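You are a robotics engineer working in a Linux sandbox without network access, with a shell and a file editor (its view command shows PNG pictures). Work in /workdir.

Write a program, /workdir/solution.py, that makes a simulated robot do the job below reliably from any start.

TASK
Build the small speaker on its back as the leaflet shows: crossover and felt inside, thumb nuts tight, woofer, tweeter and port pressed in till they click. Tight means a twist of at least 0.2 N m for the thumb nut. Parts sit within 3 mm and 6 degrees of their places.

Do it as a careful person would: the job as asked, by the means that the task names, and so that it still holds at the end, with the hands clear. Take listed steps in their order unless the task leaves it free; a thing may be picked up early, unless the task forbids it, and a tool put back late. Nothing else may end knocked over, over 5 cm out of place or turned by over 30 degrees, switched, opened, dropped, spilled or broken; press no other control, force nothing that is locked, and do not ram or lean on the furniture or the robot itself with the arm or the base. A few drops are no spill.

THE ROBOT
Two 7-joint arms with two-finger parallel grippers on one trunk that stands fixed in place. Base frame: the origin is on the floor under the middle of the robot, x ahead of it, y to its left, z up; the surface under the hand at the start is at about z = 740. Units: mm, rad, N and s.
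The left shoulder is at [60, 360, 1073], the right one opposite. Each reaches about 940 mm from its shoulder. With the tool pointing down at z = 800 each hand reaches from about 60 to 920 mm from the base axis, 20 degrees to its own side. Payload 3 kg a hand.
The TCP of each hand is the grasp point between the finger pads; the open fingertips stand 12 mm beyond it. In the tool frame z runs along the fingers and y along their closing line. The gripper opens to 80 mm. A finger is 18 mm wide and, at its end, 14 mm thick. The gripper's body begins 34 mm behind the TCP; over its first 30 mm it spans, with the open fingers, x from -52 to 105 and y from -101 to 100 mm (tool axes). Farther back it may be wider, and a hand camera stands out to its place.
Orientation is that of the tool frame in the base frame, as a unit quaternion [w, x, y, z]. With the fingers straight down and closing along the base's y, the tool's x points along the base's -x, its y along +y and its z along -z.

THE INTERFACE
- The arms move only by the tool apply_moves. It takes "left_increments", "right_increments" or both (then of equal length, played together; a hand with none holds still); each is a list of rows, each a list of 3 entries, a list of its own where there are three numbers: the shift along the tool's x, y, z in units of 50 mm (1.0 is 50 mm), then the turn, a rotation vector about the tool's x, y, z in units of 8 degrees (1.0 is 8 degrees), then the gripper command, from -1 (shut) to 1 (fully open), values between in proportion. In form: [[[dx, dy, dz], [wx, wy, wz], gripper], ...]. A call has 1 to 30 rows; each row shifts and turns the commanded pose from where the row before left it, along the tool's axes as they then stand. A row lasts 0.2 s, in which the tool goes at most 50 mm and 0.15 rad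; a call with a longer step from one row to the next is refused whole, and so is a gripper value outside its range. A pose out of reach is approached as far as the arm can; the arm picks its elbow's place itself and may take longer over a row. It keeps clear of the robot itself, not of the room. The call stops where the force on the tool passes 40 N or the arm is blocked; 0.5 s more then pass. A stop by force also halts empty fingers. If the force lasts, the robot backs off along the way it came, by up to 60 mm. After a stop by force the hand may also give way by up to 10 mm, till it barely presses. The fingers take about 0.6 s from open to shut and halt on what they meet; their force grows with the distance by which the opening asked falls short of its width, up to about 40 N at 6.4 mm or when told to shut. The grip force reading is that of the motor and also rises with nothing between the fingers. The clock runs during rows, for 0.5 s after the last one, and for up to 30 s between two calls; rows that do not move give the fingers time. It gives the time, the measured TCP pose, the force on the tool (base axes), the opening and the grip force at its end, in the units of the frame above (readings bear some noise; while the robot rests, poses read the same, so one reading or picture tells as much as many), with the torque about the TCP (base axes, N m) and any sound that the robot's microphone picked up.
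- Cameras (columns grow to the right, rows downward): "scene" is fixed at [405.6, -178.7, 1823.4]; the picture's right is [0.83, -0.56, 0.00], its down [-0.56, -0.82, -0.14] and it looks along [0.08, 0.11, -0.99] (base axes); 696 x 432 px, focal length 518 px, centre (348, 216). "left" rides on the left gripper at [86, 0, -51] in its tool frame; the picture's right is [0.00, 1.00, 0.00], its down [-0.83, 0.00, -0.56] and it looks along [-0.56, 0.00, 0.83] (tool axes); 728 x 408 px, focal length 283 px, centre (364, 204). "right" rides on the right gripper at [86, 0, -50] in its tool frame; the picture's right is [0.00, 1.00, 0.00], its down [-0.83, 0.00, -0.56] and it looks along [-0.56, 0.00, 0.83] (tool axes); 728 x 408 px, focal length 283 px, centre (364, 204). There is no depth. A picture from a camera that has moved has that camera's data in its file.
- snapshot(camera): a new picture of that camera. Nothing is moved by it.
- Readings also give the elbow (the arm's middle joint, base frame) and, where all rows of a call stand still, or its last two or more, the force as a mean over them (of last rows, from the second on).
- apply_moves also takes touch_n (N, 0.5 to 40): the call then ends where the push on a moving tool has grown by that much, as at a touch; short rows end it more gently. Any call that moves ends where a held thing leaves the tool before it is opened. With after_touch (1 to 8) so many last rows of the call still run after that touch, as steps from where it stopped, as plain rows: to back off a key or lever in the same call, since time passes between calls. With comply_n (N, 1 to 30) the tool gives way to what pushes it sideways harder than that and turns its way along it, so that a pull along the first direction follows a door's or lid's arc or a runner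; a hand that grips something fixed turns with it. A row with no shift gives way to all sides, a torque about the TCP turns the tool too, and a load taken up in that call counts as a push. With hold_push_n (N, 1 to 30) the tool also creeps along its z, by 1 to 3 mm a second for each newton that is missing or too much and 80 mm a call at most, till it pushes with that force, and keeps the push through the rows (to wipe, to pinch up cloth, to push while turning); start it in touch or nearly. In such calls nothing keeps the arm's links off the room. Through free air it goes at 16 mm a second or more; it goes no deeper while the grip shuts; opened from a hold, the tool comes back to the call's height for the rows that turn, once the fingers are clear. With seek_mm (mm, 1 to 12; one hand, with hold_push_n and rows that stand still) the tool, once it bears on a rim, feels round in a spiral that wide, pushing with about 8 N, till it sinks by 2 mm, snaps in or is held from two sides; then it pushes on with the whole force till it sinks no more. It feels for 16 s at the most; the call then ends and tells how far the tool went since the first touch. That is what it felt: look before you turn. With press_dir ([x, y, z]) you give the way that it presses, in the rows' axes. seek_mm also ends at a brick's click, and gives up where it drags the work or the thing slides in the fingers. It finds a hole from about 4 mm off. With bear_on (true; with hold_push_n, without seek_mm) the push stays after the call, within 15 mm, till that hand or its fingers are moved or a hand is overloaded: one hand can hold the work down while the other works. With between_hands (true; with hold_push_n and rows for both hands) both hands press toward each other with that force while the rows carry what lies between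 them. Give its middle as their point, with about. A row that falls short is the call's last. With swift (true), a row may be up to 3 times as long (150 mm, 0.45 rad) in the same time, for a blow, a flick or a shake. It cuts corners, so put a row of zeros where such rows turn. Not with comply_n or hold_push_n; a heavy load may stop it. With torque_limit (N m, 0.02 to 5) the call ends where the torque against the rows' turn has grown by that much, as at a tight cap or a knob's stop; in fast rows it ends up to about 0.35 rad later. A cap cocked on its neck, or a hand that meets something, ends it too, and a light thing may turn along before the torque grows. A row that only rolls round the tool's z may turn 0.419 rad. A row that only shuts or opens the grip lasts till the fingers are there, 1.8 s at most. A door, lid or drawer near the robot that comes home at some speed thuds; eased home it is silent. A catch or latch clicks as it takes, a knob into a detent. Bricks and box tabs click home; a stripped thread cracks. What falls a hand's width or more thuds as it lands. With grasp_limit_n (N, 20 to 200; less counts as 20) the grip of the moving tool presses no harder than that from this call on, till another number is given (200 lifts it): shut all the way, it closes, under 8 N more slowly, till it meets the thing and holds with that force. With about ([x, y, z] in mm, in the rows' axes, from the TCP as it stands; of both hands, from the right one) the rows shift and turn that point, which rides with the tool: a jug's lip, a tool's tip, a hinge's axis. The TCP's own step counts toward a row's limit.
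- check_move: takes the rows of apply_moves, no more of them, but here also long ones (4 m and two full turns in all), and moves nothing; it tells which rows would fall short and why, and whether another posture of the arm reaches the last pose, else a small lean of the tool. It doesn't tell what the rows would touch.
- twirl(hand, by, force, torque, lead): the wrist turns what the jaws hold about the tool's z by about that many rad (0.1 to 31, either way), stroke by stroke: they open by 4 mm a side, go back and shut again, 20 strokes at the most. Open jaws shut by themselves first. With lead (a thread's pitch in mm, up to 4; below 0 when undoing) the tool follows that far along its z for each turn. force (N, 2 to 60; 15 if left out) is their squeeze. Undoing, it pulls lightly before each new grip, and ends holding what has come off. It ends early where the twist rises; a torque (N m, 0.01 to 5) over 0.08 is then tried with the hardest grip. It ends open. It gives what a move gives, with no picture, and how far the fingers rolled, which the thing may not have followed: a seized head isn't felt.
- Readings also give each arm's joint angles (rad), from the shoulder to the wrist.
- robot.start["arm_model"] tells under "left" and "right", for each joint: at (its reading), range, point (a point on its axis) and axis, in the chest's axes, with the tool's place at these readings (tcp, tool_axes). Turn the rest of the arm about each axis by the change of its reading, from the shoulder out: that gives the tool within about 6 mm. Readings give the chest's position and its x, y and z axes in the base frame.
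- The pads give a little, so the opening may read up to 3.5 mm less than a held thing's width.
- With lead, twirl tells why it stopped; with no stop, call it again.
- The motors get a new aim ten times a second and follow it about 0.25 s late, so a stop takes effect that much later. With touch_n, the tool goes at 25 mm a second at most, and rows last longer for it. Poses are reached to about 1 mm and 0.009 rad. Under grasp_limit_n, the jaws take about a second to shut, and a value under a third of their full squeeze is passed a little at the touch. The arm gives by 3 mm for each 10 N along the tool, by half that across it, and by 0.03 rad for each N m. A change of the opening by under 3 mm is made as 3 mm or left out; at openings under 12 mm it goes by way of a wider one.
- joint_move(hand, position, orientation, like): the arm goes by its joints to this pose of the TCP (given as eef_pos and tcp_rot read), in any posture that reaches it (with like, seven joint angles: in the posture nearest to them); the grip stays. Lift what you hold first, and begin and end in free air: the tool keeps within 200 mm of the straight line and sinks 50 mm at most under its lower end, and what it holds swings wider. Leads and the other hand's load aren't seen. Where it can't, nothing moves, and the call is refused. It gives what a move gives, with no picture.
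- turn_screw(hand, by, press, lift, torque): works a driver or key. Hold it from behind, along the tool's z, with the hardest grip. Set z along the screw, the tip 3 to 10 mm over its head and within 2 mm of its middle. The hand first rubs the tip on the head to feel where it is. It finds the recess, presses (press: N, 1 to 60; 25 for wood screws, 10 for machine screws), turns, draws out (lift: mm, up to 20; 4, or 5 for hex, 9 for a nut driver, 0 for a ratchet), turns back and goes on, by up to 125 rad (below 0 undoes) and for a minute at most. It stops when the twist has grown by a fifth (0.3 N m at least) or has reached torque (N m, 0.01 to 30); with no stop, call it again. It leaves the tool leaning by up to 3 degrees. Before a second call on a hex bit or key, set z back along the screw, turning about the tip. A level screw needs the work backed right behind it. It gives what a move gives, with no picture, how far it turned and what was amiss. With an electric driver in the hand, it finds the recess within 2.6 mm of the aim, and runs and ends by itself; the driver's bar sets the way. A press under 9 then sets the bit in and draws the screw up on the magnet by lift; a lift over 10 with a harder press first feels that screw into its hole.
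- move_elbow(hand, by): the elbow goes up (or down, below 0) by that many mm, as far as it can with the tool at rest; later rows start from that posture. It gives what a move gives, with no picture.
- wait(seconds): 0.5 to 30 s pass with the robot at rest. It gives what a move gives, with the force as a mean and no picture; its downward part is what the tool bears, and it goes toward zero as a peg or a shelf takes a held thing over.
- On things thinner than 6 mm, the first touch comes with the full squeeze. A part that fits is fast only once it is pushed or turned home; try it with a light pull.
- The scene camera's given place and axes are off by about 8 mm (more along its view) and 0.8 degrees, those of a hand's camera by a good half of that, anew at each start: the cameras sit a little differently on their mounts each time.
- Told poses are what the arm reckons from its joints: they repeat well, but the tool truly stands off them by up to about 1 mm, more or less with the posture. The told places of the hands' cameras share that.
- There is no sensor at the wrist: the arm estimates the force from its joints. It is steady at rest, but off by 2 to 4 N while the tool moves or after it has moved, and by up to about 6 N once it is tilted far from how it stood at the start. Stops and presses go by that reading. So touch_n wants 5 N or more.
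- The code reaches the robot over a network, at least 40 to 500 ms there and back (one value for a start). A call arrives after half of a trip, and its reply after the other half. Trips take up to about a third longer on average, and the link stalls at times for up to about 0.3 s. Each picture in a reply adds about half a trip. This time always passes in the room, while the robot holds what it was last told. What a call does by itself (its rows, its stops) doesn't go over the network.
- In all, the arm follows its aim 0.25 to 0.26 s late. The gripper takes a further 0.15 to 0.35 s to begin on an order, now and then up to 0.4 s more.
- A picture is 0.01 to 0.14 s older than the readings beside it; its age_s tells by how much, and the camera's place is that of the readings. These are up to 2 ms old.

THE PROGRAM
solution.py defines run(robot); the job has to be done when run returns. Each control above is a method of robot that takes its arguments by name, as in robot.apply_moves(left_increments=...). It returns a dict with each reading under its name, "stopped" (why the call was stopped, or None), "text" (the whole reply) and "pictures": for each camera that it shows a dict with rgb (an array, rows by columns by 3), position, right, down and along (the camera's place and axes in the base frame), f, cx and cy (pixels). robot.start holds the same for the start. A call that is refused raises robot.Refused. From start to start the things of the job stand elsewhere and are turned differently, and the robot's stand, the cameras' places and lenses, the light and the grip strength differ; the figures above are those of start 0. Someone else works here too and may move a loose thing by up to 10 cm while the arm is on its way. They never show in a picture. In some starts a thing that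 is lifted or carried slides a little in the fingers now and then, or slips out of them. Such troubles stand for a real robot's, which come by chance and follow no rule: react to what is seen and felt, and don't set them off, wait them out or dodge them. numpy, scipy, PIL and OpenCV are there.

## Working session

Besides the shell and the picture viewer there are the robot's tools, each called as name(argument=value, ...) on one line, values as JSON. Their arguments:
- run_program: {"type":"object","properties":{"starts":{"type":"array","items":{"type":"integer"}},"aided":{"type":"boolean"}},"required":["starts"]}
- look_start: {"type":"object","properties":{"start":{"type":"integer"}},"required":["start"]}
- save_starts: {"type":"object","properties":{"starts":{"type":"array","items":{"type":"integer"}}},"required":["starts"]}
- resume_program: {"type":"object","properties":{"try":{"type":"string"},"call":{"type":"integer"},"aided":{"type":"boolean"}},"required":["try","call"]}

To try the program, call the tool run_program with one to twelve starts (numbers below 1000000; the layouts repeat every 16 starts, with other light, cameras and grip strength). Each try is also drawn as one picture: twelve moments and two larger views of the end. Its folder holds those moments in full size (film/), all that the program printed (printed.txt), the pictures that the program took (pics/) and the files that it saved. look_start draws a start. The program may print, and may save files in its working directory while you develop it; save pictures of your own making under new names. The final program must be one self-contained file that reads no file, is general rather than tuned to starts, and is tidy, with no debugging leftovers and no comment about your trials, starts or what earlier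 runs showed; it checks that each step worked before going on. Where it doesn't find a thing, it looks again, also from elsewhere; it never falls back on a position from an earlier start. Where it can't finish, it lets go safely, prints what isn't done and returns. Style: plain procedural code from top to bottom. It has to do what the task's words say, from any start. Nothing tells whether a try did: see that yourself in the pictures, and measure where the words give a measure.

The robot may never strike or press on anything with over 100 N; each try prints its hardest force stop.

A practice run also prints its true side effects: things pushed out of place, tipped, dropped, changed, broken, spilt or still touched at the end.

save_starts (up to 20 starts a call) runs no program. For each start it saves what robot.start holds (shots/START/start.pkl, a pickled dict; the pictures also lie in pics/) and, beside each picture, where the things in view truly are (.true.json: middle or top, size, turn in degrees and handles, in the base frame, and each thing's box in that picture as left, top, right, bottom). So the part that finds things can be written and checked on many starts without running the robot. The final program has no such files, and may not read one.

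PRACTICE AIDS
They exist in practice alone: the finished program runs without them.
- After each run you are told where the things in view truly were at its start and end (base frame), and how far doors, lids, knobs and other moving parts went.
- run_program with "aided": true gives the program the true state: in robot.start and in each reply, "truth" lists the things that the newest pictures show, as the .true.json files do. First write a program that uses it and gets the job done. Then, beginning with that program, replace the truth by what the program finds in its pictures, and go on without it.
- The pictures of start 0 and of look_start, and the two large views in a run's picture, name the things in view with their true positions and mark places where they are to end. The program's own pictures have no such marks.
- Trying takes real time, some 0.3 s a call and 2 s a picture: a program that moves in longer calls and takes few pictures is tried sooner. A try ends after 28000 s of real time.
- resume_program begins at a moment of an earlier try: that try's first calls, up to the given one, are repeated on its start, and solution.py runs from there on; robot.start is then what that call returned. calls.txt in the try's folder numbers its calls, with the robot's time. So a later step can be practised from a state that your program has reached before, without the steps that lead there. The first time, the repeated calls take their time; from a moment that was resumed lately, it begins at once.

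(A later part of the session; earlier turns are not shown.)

```bash
cd /workdir && cat b_see.py
```

```text
# ---------------------------------------------------------------- cameras

def project(view, points):
    q = (points - view['p']) @ view['R']
    return q[..., :2] / np.maximum(q[..., 2:], 1.0) * view['f'] + view['c']


def sample(image, uv):
    flat = np.asarray(uv, np.float32).reshape(-1, 2)
    rows = np.zeros((-(-len(flat) // 1024) * 1024, 2), np.float32)
    rows[:len(flat)] = flat
    out = cv2.remap(image, rows.reshape(-1, 1024, 2), None, cv2.INTER_LINEAR, borderMode=cv2.BORDER_REPLICATE)
    return out.reshape((-1,) + image.shape[2:])[:len(flat)].reshape(uv.shape[:-1] + image.shape[2:])


def smoothed(pictures):
    """The mean of some pictures, and for each pixel the faintest step that is more than grain or shading."""
    image = cv2.GaussianBlur(np.mean([p['rgb'] for p in pictures], 0, np.float32), (0, 0), 0.8)
    grain = np.percentile(np.linalg.norm(np.diff(image[::4], axis=1), axis=2), 30)
    light = cv2.blur(image.mean(2), (5, 5))
    return dict(image=image, faint=3.75 * grain + 0.03 * (light - light.min()) + 0.1)


def edge_normals(view, points, tangents):
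    uv = project(view, points)
    along = unit(project(view, points + 0.1 * tangents) - uv)
    return uv, along, along[..., ::-1] * [-1, 1]


def nearest_edges(view, points, tangents, span):
    """The strongest edge within span pixels across each model point: its place, normal and weight."""
    uv, along, across = edge_normals(view, points, tangents)
    s = np.arange(-span - 1, span + 1.01, 0.25)
    line = uv[:, None] + across[:, None] * s[:, None]
    profile = sum(sample(view['image'], line + k * along[:, None]) for k in range(-2, 3)) / 5
    slope = np.linalg.norm(profile[:, 6:] - profile[:, :-6], axis=2)
    i = slope[:, 1:-1].argmax(1) + 1
    a, b, c = (slope[np.arange(len(uv)), i + k] for k in (-1, 0, 1))
    offset = s[i + 3] + np.clip((a - c) / np.minimum(a - 2 * b + c, -1e-6), -1, 1) / 8
    strength = b / sample(view['faint'], uv)
    return uv + across * offset[:, None], across, ((b >= a) & (b >= c) & (strength > 1)) * np.minimum(strength / 3.5, 1)


def mounted(hand, mount, picture):
    """A hand camera in its tool's frame."""
    skew = turn(mount[3:])
    return dict(p=skew @ (CAM_AT[hand] + mount[:3]), R=skew @ CAM_AXES, f=picture['f'],
                c=np.array([picture['cx'], picture['cy']]) - 0.5)


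def calibrate(hand, pictures):
    """Finds how the camera sits on its mount from the edges of the wide open fingertips."""
    mean = smoothed(pictures)
    sides = [((8.13, 2, 10.4), (8.13, 8.5, 10.4), 6), ((8.13, 9.45, 10.4), (8.13, 9.56, -5.35), 9),
             ((8.13, 7.95, -5.35), (-8.13, 7.9, -5.35), 8), ((-8.13, 8, -5.35), (-8.13, 2, -5.35), 6)]
    points = np.vstack([a + np.outer(np.linspace(0.15, 0.85, n), np.subtract(b, a)) for a, b, n in sides]) + [0.6, 40, -0.5]
    tangents = np.vstack([[np.subtract(b, a) / 10] * n for a, b, n in sides])
    points, tangents = np.vstack([points, points * [1, -1, 1]]), np.vstack([tangents, tangents * [-1, 1, -1]])
    view = mounted(hand, np.zeros(6), pictures[0])
    light = np.log(cv2.GaussianBlur(mean['image'].mean(2), (0, 0), 1) + 10)
    slope = np.dstack([cv2.Sobel(light, -1, 1, 0), cv2.Sobel(light, -1, 0, 1)])
    steps = np.arange(-15, 15.1, 0.75)
    shifts = np.stack(np.meshgrid(steps, steps, steps), -1).reshape(-1, 1, 3)
    contrast = (sample(slope, project(view, points - shifts)) * edge_normals(view, points, tangents)[2]).sum(2)
    mount = np.r_[shifts[np.clip(contrast, -1, 1).mean(1).argmin(), 0], 0, 0, 0]
    for span in (3, 2, 1.5):
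        uv, across, weight = nearest_edges(dict(mounted(hand, mount, pictures[0]), **mean), points, tangents, span)
        mount = least_squares(
            lambda m: np.r_[((project(mounted(hand, m, pictures[0]), points) - uv) * across).sum(1) * weight, m[3:] * 1.5],
            mount, loss='cauchy', f_scale=0.5).x
    MOUNT[hand] = mount


def hide(view, points):
    """Marks the part of the picture that these points enclose as not to be used."""
    points = points[(points - view['p']) @ view['R'][:, 2] > 5]
    if len(points):
        cv2.fillConvexPoly(view['open'], cv2.convexHull(project(view, points).round().astype(np.int32)), 0)


def masked(views, things):
    """Copies of the views with these things marked as not to be used."""
    views = [dict(view, open=view['open'].copy()) for view in views]
    for view in views:
        for thing in things:
            hide(view, corners(thing['name'], thing['x']))
    return views


def as_view(hand, picture, gap):
    """A picture with its camera's true place, the tool's pose, and the fingers masked out."""
    told = Rot.from_matrix(np.array([picture['right'], picture['down'], picture['along']]).T).as_matrix()
    tool = told @ CAM_AXES.T
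    tcp = np.array(picture['position']) - tool @ CAM_AT[hand]
    view = dict(mounted(hand, MOUNT[hand], picture), tcp=tcp, tool=tool, **smoothed([picture]))
    view['open'] = np.pad(np.ones(np.subtract(view['image'].shape[:2], 8), np.float32), 4)
    for side in (1, -1):
        for section in (((-1, 12), (16, 12), (16, -7), (-1, -7)), ((6, -5), (18, -5), (30, -28), (17, -28))):
            hide(view, np.array([[x, side * (gap / 2 + y), z] for x in (-12, 12) for y, z in section]))
    view.update(p=tcp + tool @ view['p'], R=tool @ view['R'])
    return view


def log_colours(image, black):
    return np.log(np.maximum(image - black, 0) + 8).astype(np.float32)


def learn_tone(hand, views):
    black = 0.85 * np.percentile([v['image'][::2, ::2] for v in views], 0.2, axis=(0, 1, 2))
    top = grid(350, 800, -430, 150, TABLE, 10)
    seen = np.vstack([sample(v['image'], project(v, top))[sample(v['open'], project(v, top)) > 0.99] for v in views])
    seen = log_colours(seen, black)
    TONE[hand] = black, np.median(seen - seen[:, 1:2], 0) + np.median(seen[:, 1])


def add_tints(hand, view):
    """Adds a map for each tint, judged against the colour of the table."""
    colour = log_colours(view['image'], TONE[hand][0]) - TONE[hand][1]
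    r, b, light = colour[..., 0] - colour[..., 1], colour[..., 2] - colour[..., 1], colour.mean(2)
    view.update(light=light,
                yellow=ramp(-b - np.maximum(r, 0), 0.2, 0.35) * ramp(r, -0.3, -0.15),
                red=ramp(r, 0.45, 0.65),
                green=ramp(-r - b, 0.15, 0.4) * ramp(-r, 0.3, 0.5),
                grey=ramp(b - r, 0.25, 0.4) * ramp(light, 0.15, -0.1) * ramp(r, -0.6, -0.45),
                white=ramp(b - r, 0.13, 0.23) * ramp(light, -0.4, -0.1) * ramp(b - r, 0.55, 0.45),
                brown=ramp(r + 0.55 * b, 0.05, 0.13) * ramp(r, 0.65, 0.45))
    return view


def snap(hand):
    reply = STATE['robot'].snapshot(camera=hand)
    keep(hand, reply)  #dev
    return reply['pictures'][hand]


def look(hand):
    return add_tints(hand, as_view(hand, snap(hand), reading(hand, 'grip_width')))


# ---------------------------------------------------------------- finding things

def evidence(views, tint, points):
    """How much of a tint the views show at these points."""
    total = sum(sample(np.dstack([v[tint] * v['open'], v['open']]), project(v, points)) for v in views)
    return total[..., 0] / (total[..., 1] + 0.05)


def search(name, views, area, foot, yaws, step=2.0):
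    """The pose in the area (x0, x1, y0, y1) at which the colours match the thing best, and a score near 1 for a match."""
    size = max(np.hypot(abs(s[0]) + s[2], abs(s[1]) + s[3]) + s[4] + far for _, _, s, _, far, _ in LOOKS[name])
    n = int(size / step) + 1
    border = n * step
    field = grid(area[0] - border, area[1] + border, area[2] - border, area[3] + border, foot, step)
    patch = grid(-border, border + 0.1, -border, border + 0.1, 0, step)
    maps = {(tint, z): evidence(views, tint, field + [0, 0, z]) for tint, z in {layer[:2] for layer in LOOKS[name]}}
    best = (None, -np.inf)
    for yaw in yaws:
        local, kernels = patch @ turn([0, 0, yaw]), dict.fromkeys(maps, 0)
        for tint, z, shape, near, far, weight in LOOKS[name]:
            d = outside(shape, local)
            band = ramp(d, near - step / 2, near + step / 2) * ramp(d, far + step / 2, far - step / 2)
            kernels[tint, z] = kernels[tint, z] + weight * band / band.sum()
        score = sum(cv2.matchTemplate(maps[k], kernels[k].astype(np.float32), cv2.TM_CCORR) for k in maps)
        if score.max() > best[1]:
            i, j = np.unravel_index(score.argmax(), score.shape)
            best = pose(field[i + n, j + n], yaw), score.max()
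    return best


def find_wall(views):
    """The y of the wall on the right, by the dark seam between it and the table."""
    points = grid(420, 900, -770, -500, TABLE, 2)
    light = evidence(views, 'light', points)
    seam = np.median(np.minimum(light[:, :-12], light[:, 12:]) - light[:, 6:-6], 0)
    DEBUG[:] = [seam]  #dev
    return points[0, 6 + seam.argmax(), 1]


def around(x, within):
    return x[0] - within, x[0] + within + 0.1, x[1] - within, x[1] + within + 0.1


def round_outline(name, x, view):
    """Points on the rims and flanks of a round part that face a view, in the part's frame, and their tangents."""
    profile = np.array(PROFILES[name])
    eye = (view['p'] - x[:3]) @ attitude(x)
    points, normals = map(np.vstack, zip(*[contour(disc(r), z) for r, z in profile]))
    wall = np.vstack([np.linspace(a, b, int(max(b[1] - a[1], 0) / 2) + 2)[1:-1] for a, b in zip(profile, profile[1:])])
    flank = wall @ [unit(np.cross([0, 0, 1], eye)), [0, 0, 1]]
    points = np.vstack([points, flank, flank * [-1, -1, 1]])
    tangents = np.vstack([np.cross([0, 0, 1], normals), np.tile([0, 0, 1], (2 * len(wall), 1))])
    section = np.vstack([profile, profile[::-1] * [-1, 1]]) * 5 + [0, 10]
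    solid = cv2.erode(cv2.fillPoly(np.zeros((250, 250), np.float32), [np.int32(section)], 1), np.ones((5, 5)))
    sight = points[:, None] + unit(eye - points)[:, None] * np.arange(1, 60.0)[:, None]
    shows = sample(solid, np.dstack([np.hypot(sight[..., 0], sight[..., 1]), sight[..., 2]]) * 5 + [0, 10]).max(1) < 0.5
    return points[shows], tangents[shows]


def outline(name, x, view):
    """Points on a thing's edges that face a view, in the thing's frame, and their tangents."""
    if name not in EDGES:
        return round_outline(name, x, view)
    edges = EDGES[name]
    if name == 'cabinet' and 'crossover' in FITTED:
        edges = WIRED_EDGES
    elif name == 'felt' and in_cabinet(x):
        edges = SUNK_FELT_EDGES
    eye = (view['p'] - x[:3]) @ attitude(x)
    found = []
    for shape, z, side in edges:
        points, normals = contour(shape, z)
        ray = unit(eye - points)
        shows = side * (ray * normals).sum(1) >= 0
        sight = points[:, None] + ray[:, None] * np.arange(2, 110, 2.0)[:, None]
        for s in SOLIDS[name] if name != 'baffle' else []:
            shows &= ~((outside(s[:5], sight) < -0.8) & (sight[..., 2] > s[5] + 0.8) & (sight[..., 2] < s[6] - 0.8)).any(1)
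        found.append(np.c_[points, np.cross([0, 0, 1], normals)][shows])
    return np.hsplit(np.vstack(found), 2)


def visible_outline(name, x, view):
    """The part of the outline that lies in the picture and isn't masked."""
    points, tangents = outline(name, x, view)
    shows = sample(view['open'], project(view, place(x, points))) > 0.99
    return points[shows], tangents[shows]


def fit(name, views, guess, spans=(5, 3, 2), loose=False):
    """Refines a thing's pose on its edges, with loose also its height and lean; returns it and the share of edges that match."""
    x = np.array(guess, float)
    free = np.eye(6)[[True, True, loose, name in PERIOD, loose, loose]]
    for span in spans:
        seen = []
        for view in views:
            points, tangents = visible_outline(name, x, view)
            if len(points) >= 12:
                seen.append((view, points, *nearest_edges(view, place(x, points), tangents @ attitude(x).T, span)))
        if not seen:
            return x, 0.0
        weight = np.hstack([edges[-1] for edges in seen])

        def miss(y):
            return np.hstack([((project(view, place(y, points)) - uv) * across).sum(1) for view, points, uv, across, _ in seen])

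        x = x + least_squares(lambda d: np.r_[miss(x + d @ free) * weight, d * 0.1], np.zeros(len(free)), loss='cauchy', f_scale=span / 4).x @ free
    return x, np.mean((abs(miss(x)) < 1.2) & (weight > 0.3))


def find(name, view, guess, within=24, least=0.5):
    """The pose of a thing that should be about at guess, or None if its edges and colours score under least.
    The less clear its colours are, the better its edges have to match elsewhere to show that it has moved."""
    yaws = guess[3] + np.arange(-30, 31, 3) if name in PERIOD else [guess[3]]
    rough, score = search(name, [view], around(guess, within), guess[2], yaws)
    nearby = [guess + pose(turn([0, 0, guess[3] + a]) @ [7, 0, 0]) for a in range(0, 360, 45) if name in PERIOD]
    fits = [fit(name, [view], start, (8, 5, 3, 2)) for start in (guess, np.r_[rough[:4], guess[4:]], *nearby)]
    support = np.array([match * len(visible_outline(name, x, view)[0]) for x, match in fits])
    support[1:] *= min(0.86, 0.3 + score)
    x, match = fits[support.argmax()]
    note('find', name, x[:4], 'from guess', (x - guess)[:4], 'score %.2f match %.2f' % (score, match), 'err', off_truth(name, x))  #dev
    return x if match > 0.33 and match + score / 2 > least and apart(x, guess) < within - 2 else None


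def flat_pose(name, views, guess):
    """The pose of a flat part that may lie at any height and somewhat aslant."""
    yaws = np.arange(0, PERIOD[name], 6)
    levels = [search(name, views, around(guess, 45), foot, yaws, 3) for foot in np.arange(TABLE, TABLE + 101, 11)]
    starts = [x + [0, 0, 0, 0, *lean] for x, _ in sorted(levels, key=lambda level: -level[1])[:3]
              for lean in ((0, 0), (13, 0), (-13, 0), (0, 13), (0, -13))]
    return max((fit(name, views, x, (10, 6, 3, 2), loose=True) for x in starts), key=lambda result: result[1])[0]


def green_miss(views, poses):
    """A cost for poses of the crossover: the less, the more green its board covers and the less of anything else."""
    board = grid(-32.5, 35, -20, 22, 1, 5).reshape(-1, 3)
    frames = attitude(poses).transpose(0, 2, 1)
    lowest = poses[:, 2] + (corners('crossover', np.zeros(6))[:96:3] @ frames)[..., 2].min(1) - TABLE
    total = np.maximum(-2 - lowest, 0) / 30 + np.maximum(lowest - 3, 0) / 300
    for view in views:
        sight = view['p'] - poses[:, :3]
        area = (unit(sight) * frames[:, 2]).sum(1, keepdims=True) * 200 ** 2 / (sight ** 2).sum(1, keepdims=True)
        green = sample(view['green'] - (1 - view['green']) * view['open'], project(view, poses[:, None, :3] + board @ frames))
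        total -= (green * np.where(outside(disc(13), board) < 0, -area, abs(area))).mean(1)
    return total


def crossover_pose(views, guess):
    """The pose of the crossover, which may have toppled over an edge of its board or onto its coil, or None."""
    def toppled(choices):
        ahead, tip, across = np.radians(choices[..., 3:4]), choices[..., 4:5], choices[..., 5:]
        return np.concatenate([choices[..., :3], choices[..., 3:4] + across, tip * np.cos(ahead), tip * np.sin(ahead)], -1)

    lows = [np.r_[guess[:2] - 40, TABLE + 10, ahead, 90, across - 20] for ahead in range(0, 360, 90) for across in (0, 90)]
    starts = [toppled(cheapest(lambda c: green_miss(views, toppled(c)), low, low + [80, 80, 50, 90, 90, 40], 3000)) for low in lows]
    options = np.array([flat_pose('crossover', views, guess)] + [fit('crossover', views, x, (6, 4, 3, 2), loose=True)[0] for x in starts])
    DEBUG[:] = green_miss(views, options), options  #dev
    costs = green_miss(views, options) + 0.15 * (tilt(options) > 50)
    best = costs.argmin() if costs.min() < 0 else 0
    x = options[best]
    if tilt(x) < 165:
        return x if costs[best] < 0.5 else None
    long_side = attitude(x)[:, 0]
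    heading = np.degrees(np.arctan2(long_side[1], long_side[0]))
    return toppled(np.r_[x[:3], wrap(heading, 90), 179, heading - wrap(heading, 90)])


def edge_directions(view, centre):
    """For the pixels round a centre, cosine and sine of twice the angle across their edge, near 1 in size on a clear one."""
    colour = np.log(view['image'] + 15)
    u, v = cv2.Sobel(colour, -1, 1, 0) / 8, cv2.Sobel(colour, -1, 0, 1) / 8
    strongest = cv2.dilate((u * u + v * v).sum(2), np.ones((3, 3))) + 0.001
    field = np.dstack([(u * u - v * v).sum(2), 2 * (u * v).sum(2)]) * (view['open'] / strongest)[..., None]
    return sample(field, centre + np.dstack(np.meshgrid(np.arange(-140, 141), np.arange(-140, 141))))


def round_pose(name, views, guess):
    """The pose of a round part that may lie any way up, by trying its outline in many attitudes, or None."""
    middle = np.array([0, 0, SOLIDS[name][0][6] / 2])
    shifts = np.stack([grid(-40, 41, -40, 41, z, 1.5) for z in range(-21, 22, 3)]).reshape(-1, 3)
    centres = [project(view, guess[:3] + middle).round() for view in views]
    fields = [edge_directions(view, centre) for view, centre in zip(views, centres)]
    results = []
    for tip, handicap in (0, 0), (35, 0.04), (LYING[name], 0), (135, 0.04), (180, 0):
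        options = []
        for a in np.radians(range(0, 360, 12) if tip % 180 else [0]):
            x = np.r_[guess[:3], 0, tip * np.cos(a), tip * np.sin(a)]
            x[:3] += np.r_[(guess[:3] - place(x, middle))[:2], guess[2] - corners(name, x)[:, 2].min()]
            lowest = guess[2] + shifts[:, 2] - TABLE
            score = -10 * (lowest < -4) - 0.03 * (lowest > 4) - handicap
            for view, field, centre in zip(views, fields, centres):
                points, tangents = round_outline(name, x, view)
                uv, _, across = edge_normals(view, place(x, points), tangents @ attitude(x).T)
                column, row = np.round(uv - project(view, place(x, middle)) + 70).astype(int).clip(0, 140).T
                template = np.zeros((141, 141, 2), np.float32)
                np.add.at(template, (row, column), np.c_[across[:, 0] ** 2 - across[:, 1] ** 2, 2 * across[:, 0] * across[:, 1]])
                match = cv2.dilate(cv2.matchTemplate(field, template, cv2.TM_CCORR), np.ones((5, 5))) - 0.3 * len(uv)
                score = score + sample(match, project(view, place(x, middle) + shifts) - centre + 70) / (25 * middle[2])
            options.append((score.max(), x + pose(shifts[score.argmax()])))
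        score, x = max(options, key=lambda option: option[0])
        x, match = fit(name, views, x, (4, 3, 2), loose=True)
        results.append((score + match, x))
    DEBUG[:] = results  #dev
    score, x = max(results, key=lambda result: result[0])
    return x if score > 0.45 else None


def swivel(before, after, x, stud):
    """How far the speaker at x has turned clockwise about a stud between two views."""
    pivot = pose(place(x, (*stud, 87)))
    walls, normals = map(np.vstack, zip(*[contour(BOX, z, 1.5) for z in np.arange(0, 86, 1.5)]))
    facing = (unit((after['p'] - x[:3]) @ attitude(x) - walls) * normals).sum(1) > 0.15
    points = place(x, np.vstack([grid(-66, 66, -102, 102, 87, 1.5).reshape(-1, 3), walls[facing]]))
    points = points[abs(apart(points, pivot) - 70) < 40] - pivot[:3]
    before, after = masked([before, after], [dict(name='nut', x=pose(place(x, (*s, 87)))) for s in STUDS])

    def seen(view, angle):
        uv = project(view, place(pose(pivot[:3], -angle), points))
        return np.where(sample(view['open'], uv) > 0.99, np.log(sample(view['image'], uv).mean(1) + 10), np.nan)

    angles = np.arange(-4, 10, 0.5)
    changes = seen(before, 0) - np.array([seen(after, angle) for angle in angles])
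    return angles[np.nanmean(abs(changes - np.nanmedian(changes, 1, keepdims=True)), 1).argmin()]
```

```bash
cd /workdir && sed -n 1,330p d_work.py
```

```text
# ---------------------------------------------------------------- looking over the table

def search_table(name, views, foot):
    """Only parts of a bright colour are sought at the table's very edge, beyond which the dark robot shows."""
    step = {'cabinet': 4, 'baffle': 4, 'crossover': 3, 'felt': 3}.get(name, 2)
    near = 260 if name in ('nut', 'port', 'woofer') else 320
    return search(name, views, (near, 1000, -620, 300), foot, np.arange(0, PERIOD.get(name, 1), 6), step)


def take_stock(views):
    """Finds all things anew, the large ones first; returns the names of the parts that it didn't find."""
    found, missing = [], []
    for name, area in (('leaflet', (700, 1080, -380, 130)), ('leaflet', (700, 1080, 280, 680)), ('rack', (480, 920, 80, 480))):
        x, score = search(name, masked(views, found), area, TABLE, np.arange(-102, -77, 3), 4)
        if score > 0.4:
            found.append(dict(name=name, x=search(name, masked(views, found), around(x, 6), TABLE, x[3] + np.arange(-2, 3), 1.5)[0]))
    closed = 'baffle' in FITTED
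    x, score = search_table('baffle' if closed else 'cabinet', masked(views, found), TABLE + 78 * closed)
    note('stock cabinet', x, score)  #dev
    if THINGS:
        last = speaker()['x']
        x[3] = last[3] + wrap(x[3] - last[3], 180)
        if score < 0.4 or apart(x, last) < 8 and abs(x[3] - last[3]) < 5:
            x = last
    elif score < 0.4:
        return ['cabinet']
    found.append(dict(name='speaker' if closed else 'cabinet', x=at_height(x, TABLE)))
    for name, count in {'baffle': 1, 'woofer': 1, 'crossover': 1, 'felt': 1, 'port': 1, 'tweeter': 1, 'nut': 4}.items():
        for _ in range(count - FITTED.count(name)):
            x, score = search_table(name, masked(views, found), TABLE + 22 * (name == 'baffle'))
            note('stock', name, x, '%.2f' % score, off_truth(name, x))  #dev
            if score > 0.42:
                known = not THINGS or any(apart(t['x'], x) < 10 and not t['doubt'] for t in named(name))
                found.append(dict(name=name, x=x, doubt=not known))
            else:
                missing.append(name)
    THINGS[:] = found + named('rest')
    return missing


def lookalikes():
    """The things that a fallen part could be mistaken for."""
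    nuts = [dict(name='nut', x=on_speaker((*stud, 87))) for stud in TURNED]
    drivers = [dict(name=name, x=on_speaker(SEATS[name])) for name in HOLES if name in FITTED]
    return small_parts() + named('leaflet', 'rack') + nuts + drivers


def seek_fallen(name, views, lost):
    """Looks for a part in the cabinet and on top of things as well. One that doesn't show from afar,
    like the dark tweeter on the baffle, is to be examined under the place where it left the hand."""
    views = masked(views, lookalikes() + named('baffle', 'speaker') * (name == 'tweeter'))
    kinds = [kind for kind in LOOKS if kind.endswith(name)]
    x, score = max((search_table(kind, views, TABLE + foot) for kind in kinds for foot in (0, 12, 31, 60, 87)), key=lambda result: result[1])
    note('fallen', name, x, '%.2f' % score, off_truth(name, x))  #dev
    x = x if score > 0.28 or name not in lost else pose([*lost[name][:2], TABLE])
    if score > 0.15 or name in lost:
        on_top = 'baffle' in FITTED and gap_to(speaker(), x) < 0
        THINGS.append(dict(name=name, x=at_height(x, TABLE + 78) if on_top else x, doubt=True))


def survey():
    """Looks over the whole table, and from further places while something is missing."""
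    tours = [{'left': [(400, 130, 0, 0), (720, 130, 0, 0)],
              'right': [(470, -330, 0, -20), (450, -60, 0, -20), (720, -60, 0, 0), (720, -320, 0, 0)]},
             {'left': [(330, 150, 0, 0), (620, 90, -90, 0)],
              'right': [(420, -200, 0, -28), (560, -240, 90, 0), (760, -200, 80, 0), (700, -330, -90, 0)]}]
    views, lost = [], {t['name']: t['x'] for t in small_parts() if t['doubt']}
    for tour in tours:
        for hand, stops in tour.items():
            park(other(hand))
            rise(hand)
            GAP[hand] = 80
            move(hand, within_reach(hand, at_height(AT[hand], 1040)))
            pictures = []
            for x, y, yaw, lean in stops:
                travel(hand, np.array([x, y, 1040, yaw, lean, 0.0]))
                pictures.append(snap(hand))
            if hand not in MOUNT:
                calibrate(hand, pictures)
                learn_tone(hand, [as_view(hand, p, 80) for p in pictures])
            views += [add_tints(hand, as_view(hand, p, 80)) for p in pictures]
        missing = take_stock(views)
        if not missing:
            break
    need('cabinet' not in missing, 'the cabinet was not found')
    for name in missing:
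        seek_fallen(name, views, lost)


def locate_speaker(view):
    closed = 'baffle' in FITTED
    x = find('baffle' if closed else 'cabinet', view, at_height(speaker()['x'], TABLE + 78 * closed))
    need(x is not None, 'the cabinet is not where it was')
    speaker()['x'] = at_height(x, TABLE)


def view_speaker():
    """Measures where the speaker stands, from high enough to see all of it; returns that view."""
    x = speaker()['x']
    q = handiest('right', [pose(x[:3] + [0, 0, 220], x[3] + half) for half in range(-630, 631, 180)])
    GAP['right'] = 80
    hover('right', within_reach('right', carried(pose([-25, 0, 0]), pose([0, 0, 0]), q)))
    view = look('right')
    locate_speaker(view)
    return view


def examine(thing):
    """Measures a part that may lie anyhow, from three sides, which differ from try to try."""
    name, x = thing['name'], thing['x']
    sides = np.array([-50, 0, 50]) + (0, 15, -15)[STATE['try'] % 3]

    def stops(hand):
        return np.array([pose(at_height(x, max(905, x[2] + 110))[:3] - turn([0, 0, yaw]) @ [40, 0, 0], yaw) for yaw in bearing(hand, x) + sides])

    hand = min(('right', 'left'), key=lambda side: strain(side, stops(side)).max() + 10 * (side == 'left'))
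    GAP[hand] = 80
    views = []
    for q in stops(hand):
        hover(hand, within_reach(hand, q))
        views.append(look(hand))
    beside = [t for t in named('cabinet', 'speaker', 'baffle') if gap_to(t, x) > 0]
    views = masked(views, without(thing, lookalikes() + beside))
    x = crossover_pose(views, x) if name == 'crossover' else flat_pose(name, views, x) if name in PERIOD else round_pose(name, views, x)
    note('  raw', name, x)  #dev
    need(x is not None, f'the {name} could not be made out')
    for foot in (TABLE, TABLE + 22) if name == 'baffle' else (TABLE,):
        if tilt(x) < 4 and abs(x[2] - foot) < 7:
            x = fit(name, views, pose([*x[:2], foot], x[3]))[0]
    note('EXAMINE', name, x, off_truth(name, x))  #dev
    thing['x'] = x


# ---------------------------------------------------------------- picking up and putting down

def handiest(hand, poses):
    """Of some poses, the one that strains the arm least."""
    poses = np.array(poses)
    return poses[strain(hand, poses).argmin()]


def holding():
    held = STATE['held']
    return bool(held) and reading(held['hand'], 'grip_width') > 8 and reading(held['hand'], 'finger_force') > 5


def hover(hand, q):
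    """Brings the hand over a pose, high enough to pass everything on the way."""
    park(other(hand))
    rise(hand)
    way = way_round(hand, AT[hand], q) if holding() and STATE['held']['thing']['name'] != 'baffle' else [q]
    poses = np.vstack([np.linspace(a, b, 15) for a, b in zip([AT[hand], *way], way)])
    field = distance_field(big_things(), np.array([650, -100]), 480)
    for z in np.arange(900 + 1.5 * tilt(poses).max(), 1100, 20):
        poses[:, 2] = z
        if clearance(field, hand, poses, 80).min() > 15:
            break
    travel(hand, at_height(AT[hand], max(z, AT[hand][2])), *[at_height(stop, max(z, q[2])) for stop in way])
    note('hover', hand, q, len(way), 'err', measured(hand) - AT[hand], 'elbow', reading(hand, 'elbow'))  #dev


def pick(thing, hand, q):
    """Corrects the grasp q by a close look, unless the part has just been examined, and shuts the fingers on it."""
    name, examined = thing['name'], thing['doubt']
    GAP[hand] = opening(thing)
    hover(hand, q)
    thing['doubt'] = True
    if not examined:
        descend(hand, q[2] + (75 if name == 'baffle' else 30))
        x = find(name, look(hand), thing['x'])
        x = thing['x'] if x is None and STATE['try'] > 2 else x
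        need(x is not None and apart(x, thing['x']) < 12, f'the {name} is not where it was')
        q, thing['x'] = carried(q, thing['x'], x), x
        move(hand, at_height(q, AT[hand][2]))
    descend(hand, q[2] - 5 * in_cabinet(thing['x']), slack=3 + tilt(q) / 8 + 5 * examined)
    STATE['held'] = dict(thing=thing, hand=hand, grasp=at_height(q, measured(hand)[2]))
    width = grip(hand, 0)
    note('picked', name, hand, q, 'err', measured(hand) - q, 'width', width, reading(hand, 'force'))  #dev
    need(width > (12 if examined else GRIPS[name][3] - 4), f'the fingers missed the {name}')


def let_go(hand, gap):
    STATE['held'] = None
    grip(hand, gap)
    rise(hand)


def put_down(keep_free=()):
    """Sets the part in hand on a free spot of the table, or the baffle back on its rest."""
    thing, hand, grasp = (STATE['held'][key] for key in ('thing', 'hand', 'grasp'))
    rise(hand)
    if thing['name'] == 'baffle':
        q = baffle_grasp(at_height(named('rest')[0]['x'], TABLE + 22), grasp[3] - thing['x'][3])
    else:
        q = free_spot(thing, hand, grasp, without(thing, THINGS) + list(keep_free))
    hover(hand, q)
    lower(hand, q[2] + 8)
    lower(hand, q[2] - 3 * (tilt(thing['x']) > 0), slack=12, touch=6)
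    note('put down', thing['name'], q, 'z', AT[hand][2], reading(hand, 'force'))  #dev
    need(holding(), f"the {thing['name']} slipped out")
    gap = opening(thing)
    thing['x'] = at_height(pose(carried(thing['x'], grasp, q)[:3], thing['x'][3] + q[3] - grasp[3]), TABLE + 22 * (thing['name'] == 'baffle'))
    let_go(hand, gap)


def shift(thing, grasp, keep_free):
    doubt = thing['doubt']
    pick(thing, *grasp[1:3])
    put_down(keep_free)
    thing['doubt'] = doubt


def relocate(thing, keep_free=()):
    """Moves a part to where the right hand can take it upright, after any small part that hinders that.
    A toppled part with no room for the hand to turn it is only brought into the clear."""
    thing['cramped'] = False
    grasp = any_grasp(thing, THINGS)
    toppled = by_board(thing) or thing['name'] in PROFILES and tilt(thing['x']) > 20
    if toppled and grasp[0] < (1 if grasp[3] < 6 else -12):
        thing['cramped'] = True
        plain = any_grasp(thing, THINGS)
        thing['cramped'] = plain[0] > grasp[0] + 2
        grasp = plain if thing['cramped'] else grasp
    if grasp[3] < 6:
        freer = any_grasp(thing, big_things())
        for part in without(thing, small_parts()):
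            room = clearance(distance_field([part], thing['x'], 240), freer[1], freer[2][None], opening(thing))[0]
            if freer[3] > grasp[3] + 2 and room < 6:
                shift(part, any_grasp(part, THINGS), keep_free)
        grasp = any_grasp(thing, THINGS)
    note('relocate', thing['name'], thing['x'], 'CRAMPED' * int(thing['cramped']), '%.1f %s %s %.1f' % grasp)  #dev
    need(grasp[0] > -45, f"no hand can get at the {thing['name']}")
    shift(thing, grasp, keep_free)


def place_cabinet():
    """Pulls the cabinet nearer by its end wall, where it is out of reach or shuts a part in."""
    goal, in_way = cabinet_goal()
    note('cabinet goal', goal - speaker()['x'], [t['name'] for t in in_way])  #dev
    if apart(goal, speaker()['x']) < 1:
        return
    for thing in in_way:
        relocate(thing, sweep(speaker(), goal))
    view_speaker()
    x = speaker()['x']
    wall = min(place(x, [(0, 94, 74), (0, -94, 74)]), key=lambda point: point[0])
    q = handiest('right', [pose(wall, x[3] + half) for half in range(-540, 541, 180)])
    GAP['right'] = 40
    hover('right', q)
    descend('right', q[2])
    need(4 < grip('right', 0) < 14, "the fingers missed the cabinet's wall")
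    move('right', q + pose([*(goal - x)[:2], 0]), step=8)
    speaker()['x'] = pose(goal[:3], x[3])
    let_go('right', 40)
    view_speaker()


def baffle_grasp(x, yaw):
    """The fingers go into the woofer's and the tweeter's hole."""
    q = carried(pose((0, 11.4, GRIPS['baffle'][0]), yaw), pose([0, 0, 0]), x)
    return np.r_[q[:2], max(q[2], TABLE + 13.5), wrap(q[3]), q[4:]]


def look_in_hand():
    """Measures the part in the right hand; returns the view with that part masked out."""
    held = STATE['held']
    thing, view = held['thing'], look('right')
    hand = np.r_[view['tcp'], AT['right'][3:]]
    guess = carried(thing['x'], held['grasp'], hand)
    x, match = fit(thing['name'], [view], guess)
    sunk = max(fit(thing['name'], [view], guess - pose([0, 0, depth]))[1] for depth in (4, 7, 11))
    note('in hand', thing['name'], x, 'moved', x - guess, 'match %.2f sunk %.2f' % (match, sunk), 'err', off_truth(thing['name'], x))  #dev
    need(holding() and match > max(0.2, sunk - 0.12), f"the {thing['name']} sits badly in the fingers")
    need('seen' not in held or apart(x, guess) < 3 and abs(x[3] - guess[3]) < 3, f"the {thing['name']} slid in the fingers")
    held.update(grasp=carried(hand, x, thing['x']), seen=True)
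    return masked([view], [dict(thing, x=x)])[0]


def fetch(name):
    """Takes a part with the right hand, in the grasp from which it is fitted."""
    need(named(name), f'the {name} was not found')
    thing = max(named(name), key=lambda t: fitting_grasp(t, THINGS)[0])
    if name == 'baffle':
        if not named('rest'):
            THINGS.append(dict(name='rest', x=pose([*thing['x'][:2], TABLE], thing['x'][3])))
        options = np.array([[baffle_grasp(x, half) for x in (thing['x'], on_speaker(SEATS[name]))] for half in (0, 180)])
        q = min(options, key=lambda both: strain('right', both).sum())[0]
    else:
        if fitting_grasp(thing, THINGS)[0] < 4:
            relocate(thing)
        q = fitting_grasp(thing, THINGS)[2]
    pick(thing, 'right', q)
    look_in_hand()


# ---------------------------------------------------------------- fitting the parts

def stroke_ends(point):
    """The yaws between which the right hand can roll over a point, whole eighths of a turn apart like the nut's flats."""
    high = min(100, 240 + point[1] / 2)
    return high, high - 45 * min(4, (high - bearing('right', point) + 105) // 45)


def over_seat(seat):
    """The right hand's pose that puts the part in hand on a seat."""
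    thing, grasp = STATE['held']['thing'], STATE['held']['grasp']
    x, twist = on_speaker(seat), grasp[3] - thing['x'][3]
    if thing['name'] == 'nut':
        yaws = [stroke_ends(x)[0] - twist]
    elif thing['name'] in PERIOD:
        yaws = x[3] + np.arange(-1440, 1441, PERIOD[thing['name']])
    else:
        yaws = x[3] - twist + np.arange(-630, 631, 180)
    return handiest('right', [carried(grasp, thing['x'], pose(x[:3], yaw)) for yaw in yaws])


def bring(name, seat):
    """Fetches a part and holds it just over the speaker, above its seat; returns the hand's height for the seat."""
    fetch(name)
    q = over_seat(seat)
    need(strain('right', q) < 60, 'the speaker is out of reach')
    hover('right', q)
    descend('right', q[2] + 112 - seat[2])
    view = look_in_hand()
    locate_speaker(view)
    if name == 'nut':
        expected = on_speaker((*seat[:2], 87))
        stud, match = fit('stud', [view], expected)
        note('stud', stud - expected, '%.2f' % match)  #dev
        if match > 0.35:
```

```bash
cd /workdir && sed -n 330,600p d_work.py; cat z_dev.py; cat lib.py
```

```text
        if match > 0.35:
            speaker()['x'] = carried(speaker()['x'], expected, stud)
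    q = over_seat(seat)
    move('right', at_height(q, AT['right'][2]))
    return q[2]


def set_in(z, slack):
    """Lowers the part in hand to height z, feeling for the way in if it lands on a rim."""
    down = lower('right', z - 4, slack + 4, touch=6)
    note('set in', z, measured('right')[2] - z, reading('right', 'force'))  #dev
    if not down and holding():
        stay('right', 3, hold_push_n=8, seek_mm=4)
        AT['right'] = measured('right')
        note('  seek', AT['right'], AT['right'][2] - z, STATE['reply']['stopped'])  #dev
    need(holding() and measured('right')[2] < z + slack, 'the part did not go into its place')


def count_as_fitted(thing):
    FITTED.append(thing['name'])
    THINGS[:] = without(thing, THINGS)
    if thing['name'] == 'baffle':
        speaker()['name'] = 'speaker'


def is_at(name, x, within):
    seat = on_speaker(SEATS[name])
    return apart(x, seat) < within and abs(x[2] - seat[2]) < 3 and tilt(x) < 5 and abs(wrap(x[3] - seat[3], PERIOD[name])) < 5


def confirm(name):
    """Looks whether the crossover or the felt, which was felt to be down, is still in its place."""
    view = view_speaker()
    x = find(name, view, on_speaker(SEATS[name]), least=0.8)
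    note('CONFIRM', name, None if x is None else x - on_speaker(SEATS[name]), off_truth(name, on_speaker(SEATS[name])))  #dev
    need(x is not None and is_at(name, x, within=5), f'the {name} is not in its place')
    count_as_fitted(named(name)[0])


def fit_crossover():
    if 'crossover' not in FITTED:
        set_in(bring('crossover', SEATS['crossover']), slack=3.5)
        let_go('right', 40)
        confirm('crossover')


def felt_is_down():
    """Feels for the felt's top with the fingertips: on the ribs round its pocket it stands higher."""
    return lower('right', TABLE + 46, slack=6, touch=5) and measured('right')[2] > TABLE + 48


def fit_felt():
    """The fingers can only open while their thick part is over the rim, so the felt sinks the last bit by itself."""
    if 'felt' not in FITTED:
        bring('felt', SEATS['felt'])
        descend('right', TABLE + 62)
        grip('right', 59)
        need(grip('right', 24) < 30, 'the felt clings to the fingers')
        need(felt_is_down(), 'the felt is not down in its pocket')
        note('felt top', measured('right'))  #dev
        let_go('right', 24)
        confirm('felt')


def fit_baffle():
    """The baffle only sinks to the cabinet's rim when all four studs have come through it."""
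    if 'baffle' not in FITTED:
        set_in(bring('baffle', SEATS['baffle']), slack=2.5)
        count_as_fitted(STATE['held']['thing'])
        let_go('right', 78)
        view_speaker()


def tighten(stud, low):
    """Turns on in small steps, at most to the yaw low. The nut is tight when its flats force the fingers apart
    or the whole speaker turns along for more than one step: either takes about twice the twist that is asked for."""
    grip('right', 0)
    view, widths, swivels = look('right'), [], []
    while AT['right'][3] > low + 4:
        need(not roll('right', AT['right'][3] - 5, 5), 'the hand could not roll')
        TURNED[stud] += 5
        before, view = view, look('right')
        widths.append(reading('right', 'grip_width'))
        swivels.append(swivel(before, view, speaker()['x'], stud))
        note('  tighten', TURNED[stud], 'T %.2f swivel %.1f' % (reading('right', 'wrist_torque')[2], swivels[-1]), 'w', widths[-1], nut_truth())  #dev
        if widths[-1] - min(widths) > 0.65 or np.minimum(swivels[-3:], 3).sum() >= 4.5:
            pivot = on_speaker((*stud, 0))
            speaker()['x'] = carried(speaker()['x'], pivot, pivot - [0, 0, 0, sum(swivels[-3:]), 0, 0])
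            return True
    return False


def screw_down(stud):
    """Runs a nut down its six turns of thread stroke by stroke, and tightens it."""
    high, low = stroke_ends(on_speaker((*stud, 0)))
    GAP['right'] = 36
    hover('right', pose(on_speaker((*stud, 150))[:3], high))
    descend('right', TABLE + 145)
    view = look('right')
    locate_speaker(view)
    nut = find('nut', view, on_speaker((*stud, 93 - min(TURNED[stud] / 360, 6))), within=6, least=0.7)
    if nut is None and not TURNED[stud]:
        del TURNED[stud]
        FITTED.remove('nut')
    need(nut is not None, 'the nut is not on its stud')
    centre = pose([*nut[:2], TABLE + 88 + GRIPS['nut'][0]], high)
    move('right', at_height(centre, AT['right'][2]))
    descend('right', centre[2])
    note('screw', centre, high, low, nut_truth())  #dev
    limit = max(TURNED[stud], THREAD) + 540
    while True:
        need(grip('right', 19) > GRIPS['nut'][3] - 3, 'the fingers missed the nut')
        if TURNED[stud] < THREAD - 1:
            stopped = roll('right', max(low, high - THREAD + TURNED[stud]), 24)
            TURNED[stud] += high - AT['right'][3]
            need(not stopped, f'the hand could not roll: {stopped}')
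        note('stroke', int(TURNED[stud]), reading('right', 'wrist_torque'), reading('right', 'force'), reading('right', 'grip_width'), nut_truth())  #dev
        if TURNED[stud] >= THREAD - 1 and AT['right'][3] > low + 20 and tighten(stud, low):
            return let_go('right', 36)
        grip('right', 36)
        need(not roll('right', high, 24), 'the hand could not roll back')
        need(TURNED[stud] < limit, 'the nut does not seat')


def fit_nut(stud):
    if stud not in TURNED:
        set_in(bring('nut', (*stud, 93)), slack=3)
        count_as_fitted(STATE['held']['thing'])
        TURNED[stud] = 0
        let_go('right', 36)
    screw_down(stud)


def fit_driver(name):
    """Sets the port, woofer or tweeter in its hole and pushes harder and harder until it clicks."""
    z = bring(name, SEATS[name])
    STATE['clicked'] = False
    set_in(z, slack=8)
    for push in (22, 30, 30):
        if not STATE['clicked']:
            stay('right', 8, hold_push_n=push)
            AT['right'] = measured('right')
            note('press', push, AT['right'], reading('right', 'force'), extra())  #dev
    need(STATE['clicked'], f'the {name} did not click')
    count_as_fitted(STATE['held']['thing'])
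    let_go('right', GRIPS[name][2])


# ---------------------------------------------------------------- after a trouble

def free_hands():
    """Sets down whatever is held, opens the fingers and takes both hands up."""
    held = STATE['held']
    if held:
        stay(held['hand'], 3)
        if holding():
            put_down()
        else:
            held['thing']['x'] = pose([*AT[held['hand']][:2], TABLE])
    STATE['held'] = None
    for hand in SHOULDER:
        if AT[hand][2] < 880 and GAP[hand] < reading(hand, 'grip_width') > 4:
            grip(hand, min(80, reading(hand, 'grip_width') + 12))
        rise(hand)


def drag_felt(x):
    """Drags the felt, which can't be gripped inside the cabinet, toward its pocket; returns whether it sank in."""
    seat = on_speaker(SEATS['felt'])
    twist = np.clip(wrap(seat[3] - x[3], 180), -30, 30)
    q = handiest('right', [pose(place(x, (0, 0, 26)) + [0, 0, 12], seat[3] + half - twist / 2) for half in range(-630, 631, 180)])
    GAP['right'] = 14
    hover('right', q)
    descend('right', q[2] + 8)
    lower('right', q[2] - 5, slack=10, touch=5)
    pull = (seat - x)[:2] + 7 * unit((seat - x)[:2])
    go('right', AT['right'] + pose([*pull, 0], twist), step=2, hold_push_n=5)
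    AT['right'] = measured('right')
    move('right', AT['right'] + pose([0, 0, 6]))
    down = felt_is_down()
    rise('right')
    view_speaker()
    return down


def put_right(thing):
    """Deals with a part that may have fallen: it stays if it is in its place, else it is stood upright on the table."""
    name = thing['name']
    for _ in range(7):
        examine(thing)
        x = thing['x']
        for stud in STUDS if name == 'nut' else []:
            if stud not in TURNED and apart(x, on_speaker((*stud, 0))) < 4 and x[2] > TABLE + 80:
                TURNED[stud] = 0
                return count_as_fitted(thing)
        if name in ('crossover', 'baffle') and is_at(name, x, within=2.7):
            return count_as_fitted(thing)
        if name == 'baffle' or tilt(x) == 0 and x[2] == TABLE:
            thing['doubt'] = False
            return
        if name != 'felt' or not in_cabinet(x) or x[2] > TABLE + 36:
            relocate(thing)
        elif drag_felt(x):
            return confirm(name)
    need(False, f'the {name} could not be stood upright')


def take_bearings():
    """Finds out how things stand, and gets them ready for the next step."""
    free_hands()
    survey()
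    if not any(t['doubt'] for t in named('baffle')):
        view_speaker()
    for thing in named('baffle') + small_parts():
        if thing['doubt']:
            put_right(thing)
    if 'baffle' not in FITTED:
        place_cabinet()


# ---------------------------------------------------------------- the job

def attempt(title, step, *details):
    """Does a step; after any trouble it takes its bearings and tries again."""
    for number in range(1, 11):
        if number > DEV['tries']: break  #dev
        STATE['try'] = number
        try:
            if number > 1 or not THINGS:
                take_bearings()
            note('STEP', title)  #dev
            step(*details)
            return True
        except (RuntimeError, STATE['robot'].Refused) as trouble:
            print(f'{title}: {trouble}')
            note('TROUBLE', title, trouble)  #dev
    return False


def run(robot):
    for memory in STATE, AT, GAP, MOUNT, TONE, THINGS, FITTED, TURNED:
        memory.clear()
    STATE.update(robot=robot, reply=robot.start, held=None, clicked=False)
    for hand in SHOULDER:
        AT[hand], GAP[hand] = measured(hand), 80
    steps = [('crossover', fit_crossover), ('felt', fit_felt), ('baffle', fit_baffle)]
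    steps += [(f'thumb nut {i + 1}', fit_nut, stud) for i, stud in enumerate(STUDS)]
    steps += [(name, fit_driver, name) for name in ('port', 'woofer', 'tweeter')]
    steps = dev_steps(steps)  #dev
    while steps and attempt(*steps[0]):
        steps.pop(0)
    try:
        free_hands()
        for hand in SHOULDER:
            park(hand)
    except (RuntimeError, robot.Refused) as trouble:
        print(f'Clearing the hands: {trouble}')
    print('Not done: ' + ', '.join(step[0] for step in steps) if steps else 'The speaker is built.')
    dump()  #dev


DEBUG = []
DEV = dict(true=[], keep=[], elbow=0, tries=10)
TNAME={'speaker cabinet':'cabinet','crossover board':'crossover','felt block':'felt','baffle board':'baffle','woofer':'woofer','tweeter':'tweeter','port tube':'port','thumb nut':'nut','leaflet':'leaflet'}
def note(*a): print('%6.1f' % STATE['reply']['clock'], *a, file=open('log.txt', 'a'))
def extra(): return [l for l in STATE['reply']['text'].split('\n') if not l.startswith(('left_', 'right_', 'chest', 'clock', 'truth', 'right joints', 'left joints'))]
def trace(hand, n, options):
    r = STATE['reply']
    print('%6.1f' % r['clock'], hand, n, options, measured(hand), 'F', r[hand + '_force'], 'T', r[hand + '_wrist_torque'], 'w', r[hand + '_grip_width'], r[hand + '_finger_force'], 'elb', r[hand + '_elbow'], r[hand + '_joint angles'], r['stopped'], extra(), file=open('trace.txt', 'a'))
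    DEV['elbow'] = min(DEV['elbow'], r['right_elbow'][1])
    if r['right_elbow'][1] < -400: note('   ELBOW', r['right_elbow'], measured('right'))
    watch(r)
    if any(w in l for l in extra() for w in ('heard', 'leant', 'left the', 'out of reach', 'blocked')): note('   EXTRA', hand, extra())
def keep(hand, reply):
    watch(reply)
    for t in reply.get('truth') or []:
        if t['name'] in TNAME:
            n = TNAME[t['name']]; x = pose([*t['centre'][:2], t['foot_top_z'][0]], t['yaw'])
            if n == 'cabinet': x[:3] = place(x, np.array([0, -6., 0]))
            DEV['true'] = [o for o in DEV['true'] if not (o[0] == n and (n != 'nut' or apart(o[1], x) < 20))] + [(n, x, t['tilt'], np.array(t['centre'], float))]
    DEV['keep'].append(dict(hand=hand, clock=STATE['reply']['clock'], at=AT[hand].copy(), gap=reading(hand, 'grip_width'), truth=reply.get('truth'), fitted=list(FITTED), things=[dict(t) for t in THINGS]))
    note('   pic', len(DEV['keep']) - 1, hand, AT[hand])
    dump()
def off_truth(name, x):
    c = [o for o in DEV['true'] if o[0] == name]
    if not c: return ''
    o = min(c, key=lambda o: np.linalg.norm(o[1][:3] - x[:3])); h = max(s[6] for s in SOLIDS[name]) / 2; d = (x - o[1])[:4]; d[3] = wrap(d[3], PERIOD.get(name, 1e-3))
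    if name != 'cabinet': d[:3] = place(x, (0, 0, h)) - o[3]
    return f'{d} tilt {o[2]}'
def report(): return ''
def dump():
    pickle.dump(dict(keep=DEV['keep'], mount=MOUNT, tone=TONE), open('keep.pkl', 'wb'))
def dev_steps(steps): return steps

def nut_truth():
    T = STATE['reply'].get('truth') or []; p = measured('right')
    n = [t for t in T if t['name'] == 'thumb nut' and apart(np.array(t['centre']), p) < 20]; b = [t for t in T if t['name'] == 'baffle board']
    if not n or not b: return ''
    return 'nut %s foot %s | baffle %s yaw %s | rel %s' % (np.array(n[0]['centre'][:2]) - p[:2], n[0]['foot_top_z'][0], b[0]['centre'][:2], b[0]['yaw'], wrap(n[0]['yaw'] - b[0]['yaw']))

def watch(r):
    last = DEV.setdefault('last', {}); held = STATE.get('held')
    seen = []
    for t in r.get('truth') or []:
        c = np.array(t['centre'], float); n = t['name']
        same = [k for k in last if k[0] == n and k not in seen]
        k = min(same, key=lambda k: np.linalg.norm(last[k][0] - c)) if same else None
        if k is not None and np.linalg.norm(last[k][0] - c) > 12 and len(same) + sum(s[0] == n for s in seen) < {'thumb nut': 4, 'leaflet': 2, 'control knob': 9, 'short glass valve': 9, 'transformer module': 9, 'metal valve': 9, 'tall glass valve': 9}.get(n, 1): k = None
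        if k is None: k = (n, sum(kk[0] == n for kk in last)); last[k] = (c, t['yaw'], t.get('tilt', 0))
        seen.append(k)
        near = [h for h in SHOULDER if np.linalg.norm(measured(h)[:3] - c) < 50]
        if held and TNAME.get(n) == held['thing']['name'] and near:
            q = measured(held['hand']); rel = np.r_[(c - q[:3]) @ axes(q), wrap(t['yaw'] - q[3]), t.get('tilt', 0)]
            if 'rel' in held and (np.linalg.norm(rel[:3] - held['rel'][:3]) > 1.9 or abs(wrap(rel[3] - held['rel'][3])) > 2 or abs(rel[4] - held['rel'][4]) > 2):
                note('   SLID', n, rel - held['rel'], 'tilt', rel[4], 'at', q); held['rel'] = rel
            held.setdefault('rel', rel)
        elif (np.linalg.norm(last[k][0] - c) > 6 or abs(t.get('tilt', 0) - last[k][2]) > 5) and not near:
            note('   MOVED', n, last[k][0], '->', c, 'yaw', last[k][1], t['yaw'], 'tilt', t.get('tilt'), 'hands', measured('left')[:3], measured('right')[:3])
        last[k] = (c, t['yaw'], t.get('tilt', 0))
import os; os.environ['OMP_NUM_THREADS']='1'
import glob
for f in ('a_base','b_see','c_plan','d_work','z_dev'):
    if os.path.exists(f'/workdir/{f}.py'): exec(compile(open(f'/workdir/{f}.py').read(),f,'exec'))
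from tools import montage
from PIL import Image
np.set_printoptions(precision=2, suppress=True, linewidth=170)
NAME={'speaker cabinet':'cabinet','crossover board':'crossover','felt block':'felt','baffle board':'baffle','woofer':'woofer','tweeter':'tweeter','port tube':'port','thumb nut':'nut'}
def tpose(t):
    x=pose([*t['centre'][:2],t['foot_top_z'][0]],t['yaw'])
    if t['name']=='speaker cabinet': x[:3]=place(x,np.array([0,-6.,0]))
    return x
def get(s):
    run=glob.glob(f'runs/00[789]_start{s}')[0]
    K=pickle.load(open(run+'/keep.pkl','rb'));TT=K[-1]['truth'];K=[k for k in K[:-1] if k['hand']!='scene']
    for h in ('left','right'): MOUNT[h]=np.load(f'tmp/cal{s}{h}.npy')
    for k in K: k['cam']=as_view(k['hand'],k['pic'],80)
    for h in ('left','right'): learn_tone(h,[k['cam'] for k in K if k['hand']==h and k['name']=='survey'])
    for k in K: add_tints(k['hand'],k['cam'])
    return K,[(NAME[t['name']],tpose(t)) for t in TT if t['name'] in NAME],TT
COL=dict(yellow=(255,220,0),red=(255,0,0),green=(0,255,0),grey=(60,90,255),white=(255,255,255),brown=(150,80,30))
def paint(c): return np.clip(sum(c[k][...,None]*np.array(v) for k,v in COL.items()),0,255).astype(np.uint8)
def note(*a): pass
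def off_truth(*a): return None
import json
def load_pic(path):
    p=json.load(open(path.replace('.png','.json'))); p['rgb']=np.array(Image.open(path).convert('RGB')); return p
def use_run(run):
    D=pickle.load(open(run+'/keep.pkl','rb')); MOUNT.update(D['mount']); TONE.update(D['tone']); return D['keep']
def pics_of(run): return sorted([f for f in glob.glob(run+'/pics/*.png') if not os.path.basename(f).startswith('000')],key=lambda f:int(os.path.basename(f).split('_')[0]))
def overlay(view,items,scale=1):
    im=cv2.resize(np.clip(view['image'],0,255).astype(np.uint8),None,fx=scale,fy=scale,interpolation=cv2.INTER_CUBIC)
    for name,x in items:
        for u in project(view,place(x,outline(name,x,view)[0])): cv2.circle(im,tuple(((u+.5)*scale).astype(int)),1,(255,0,255),-1)
    return im
```

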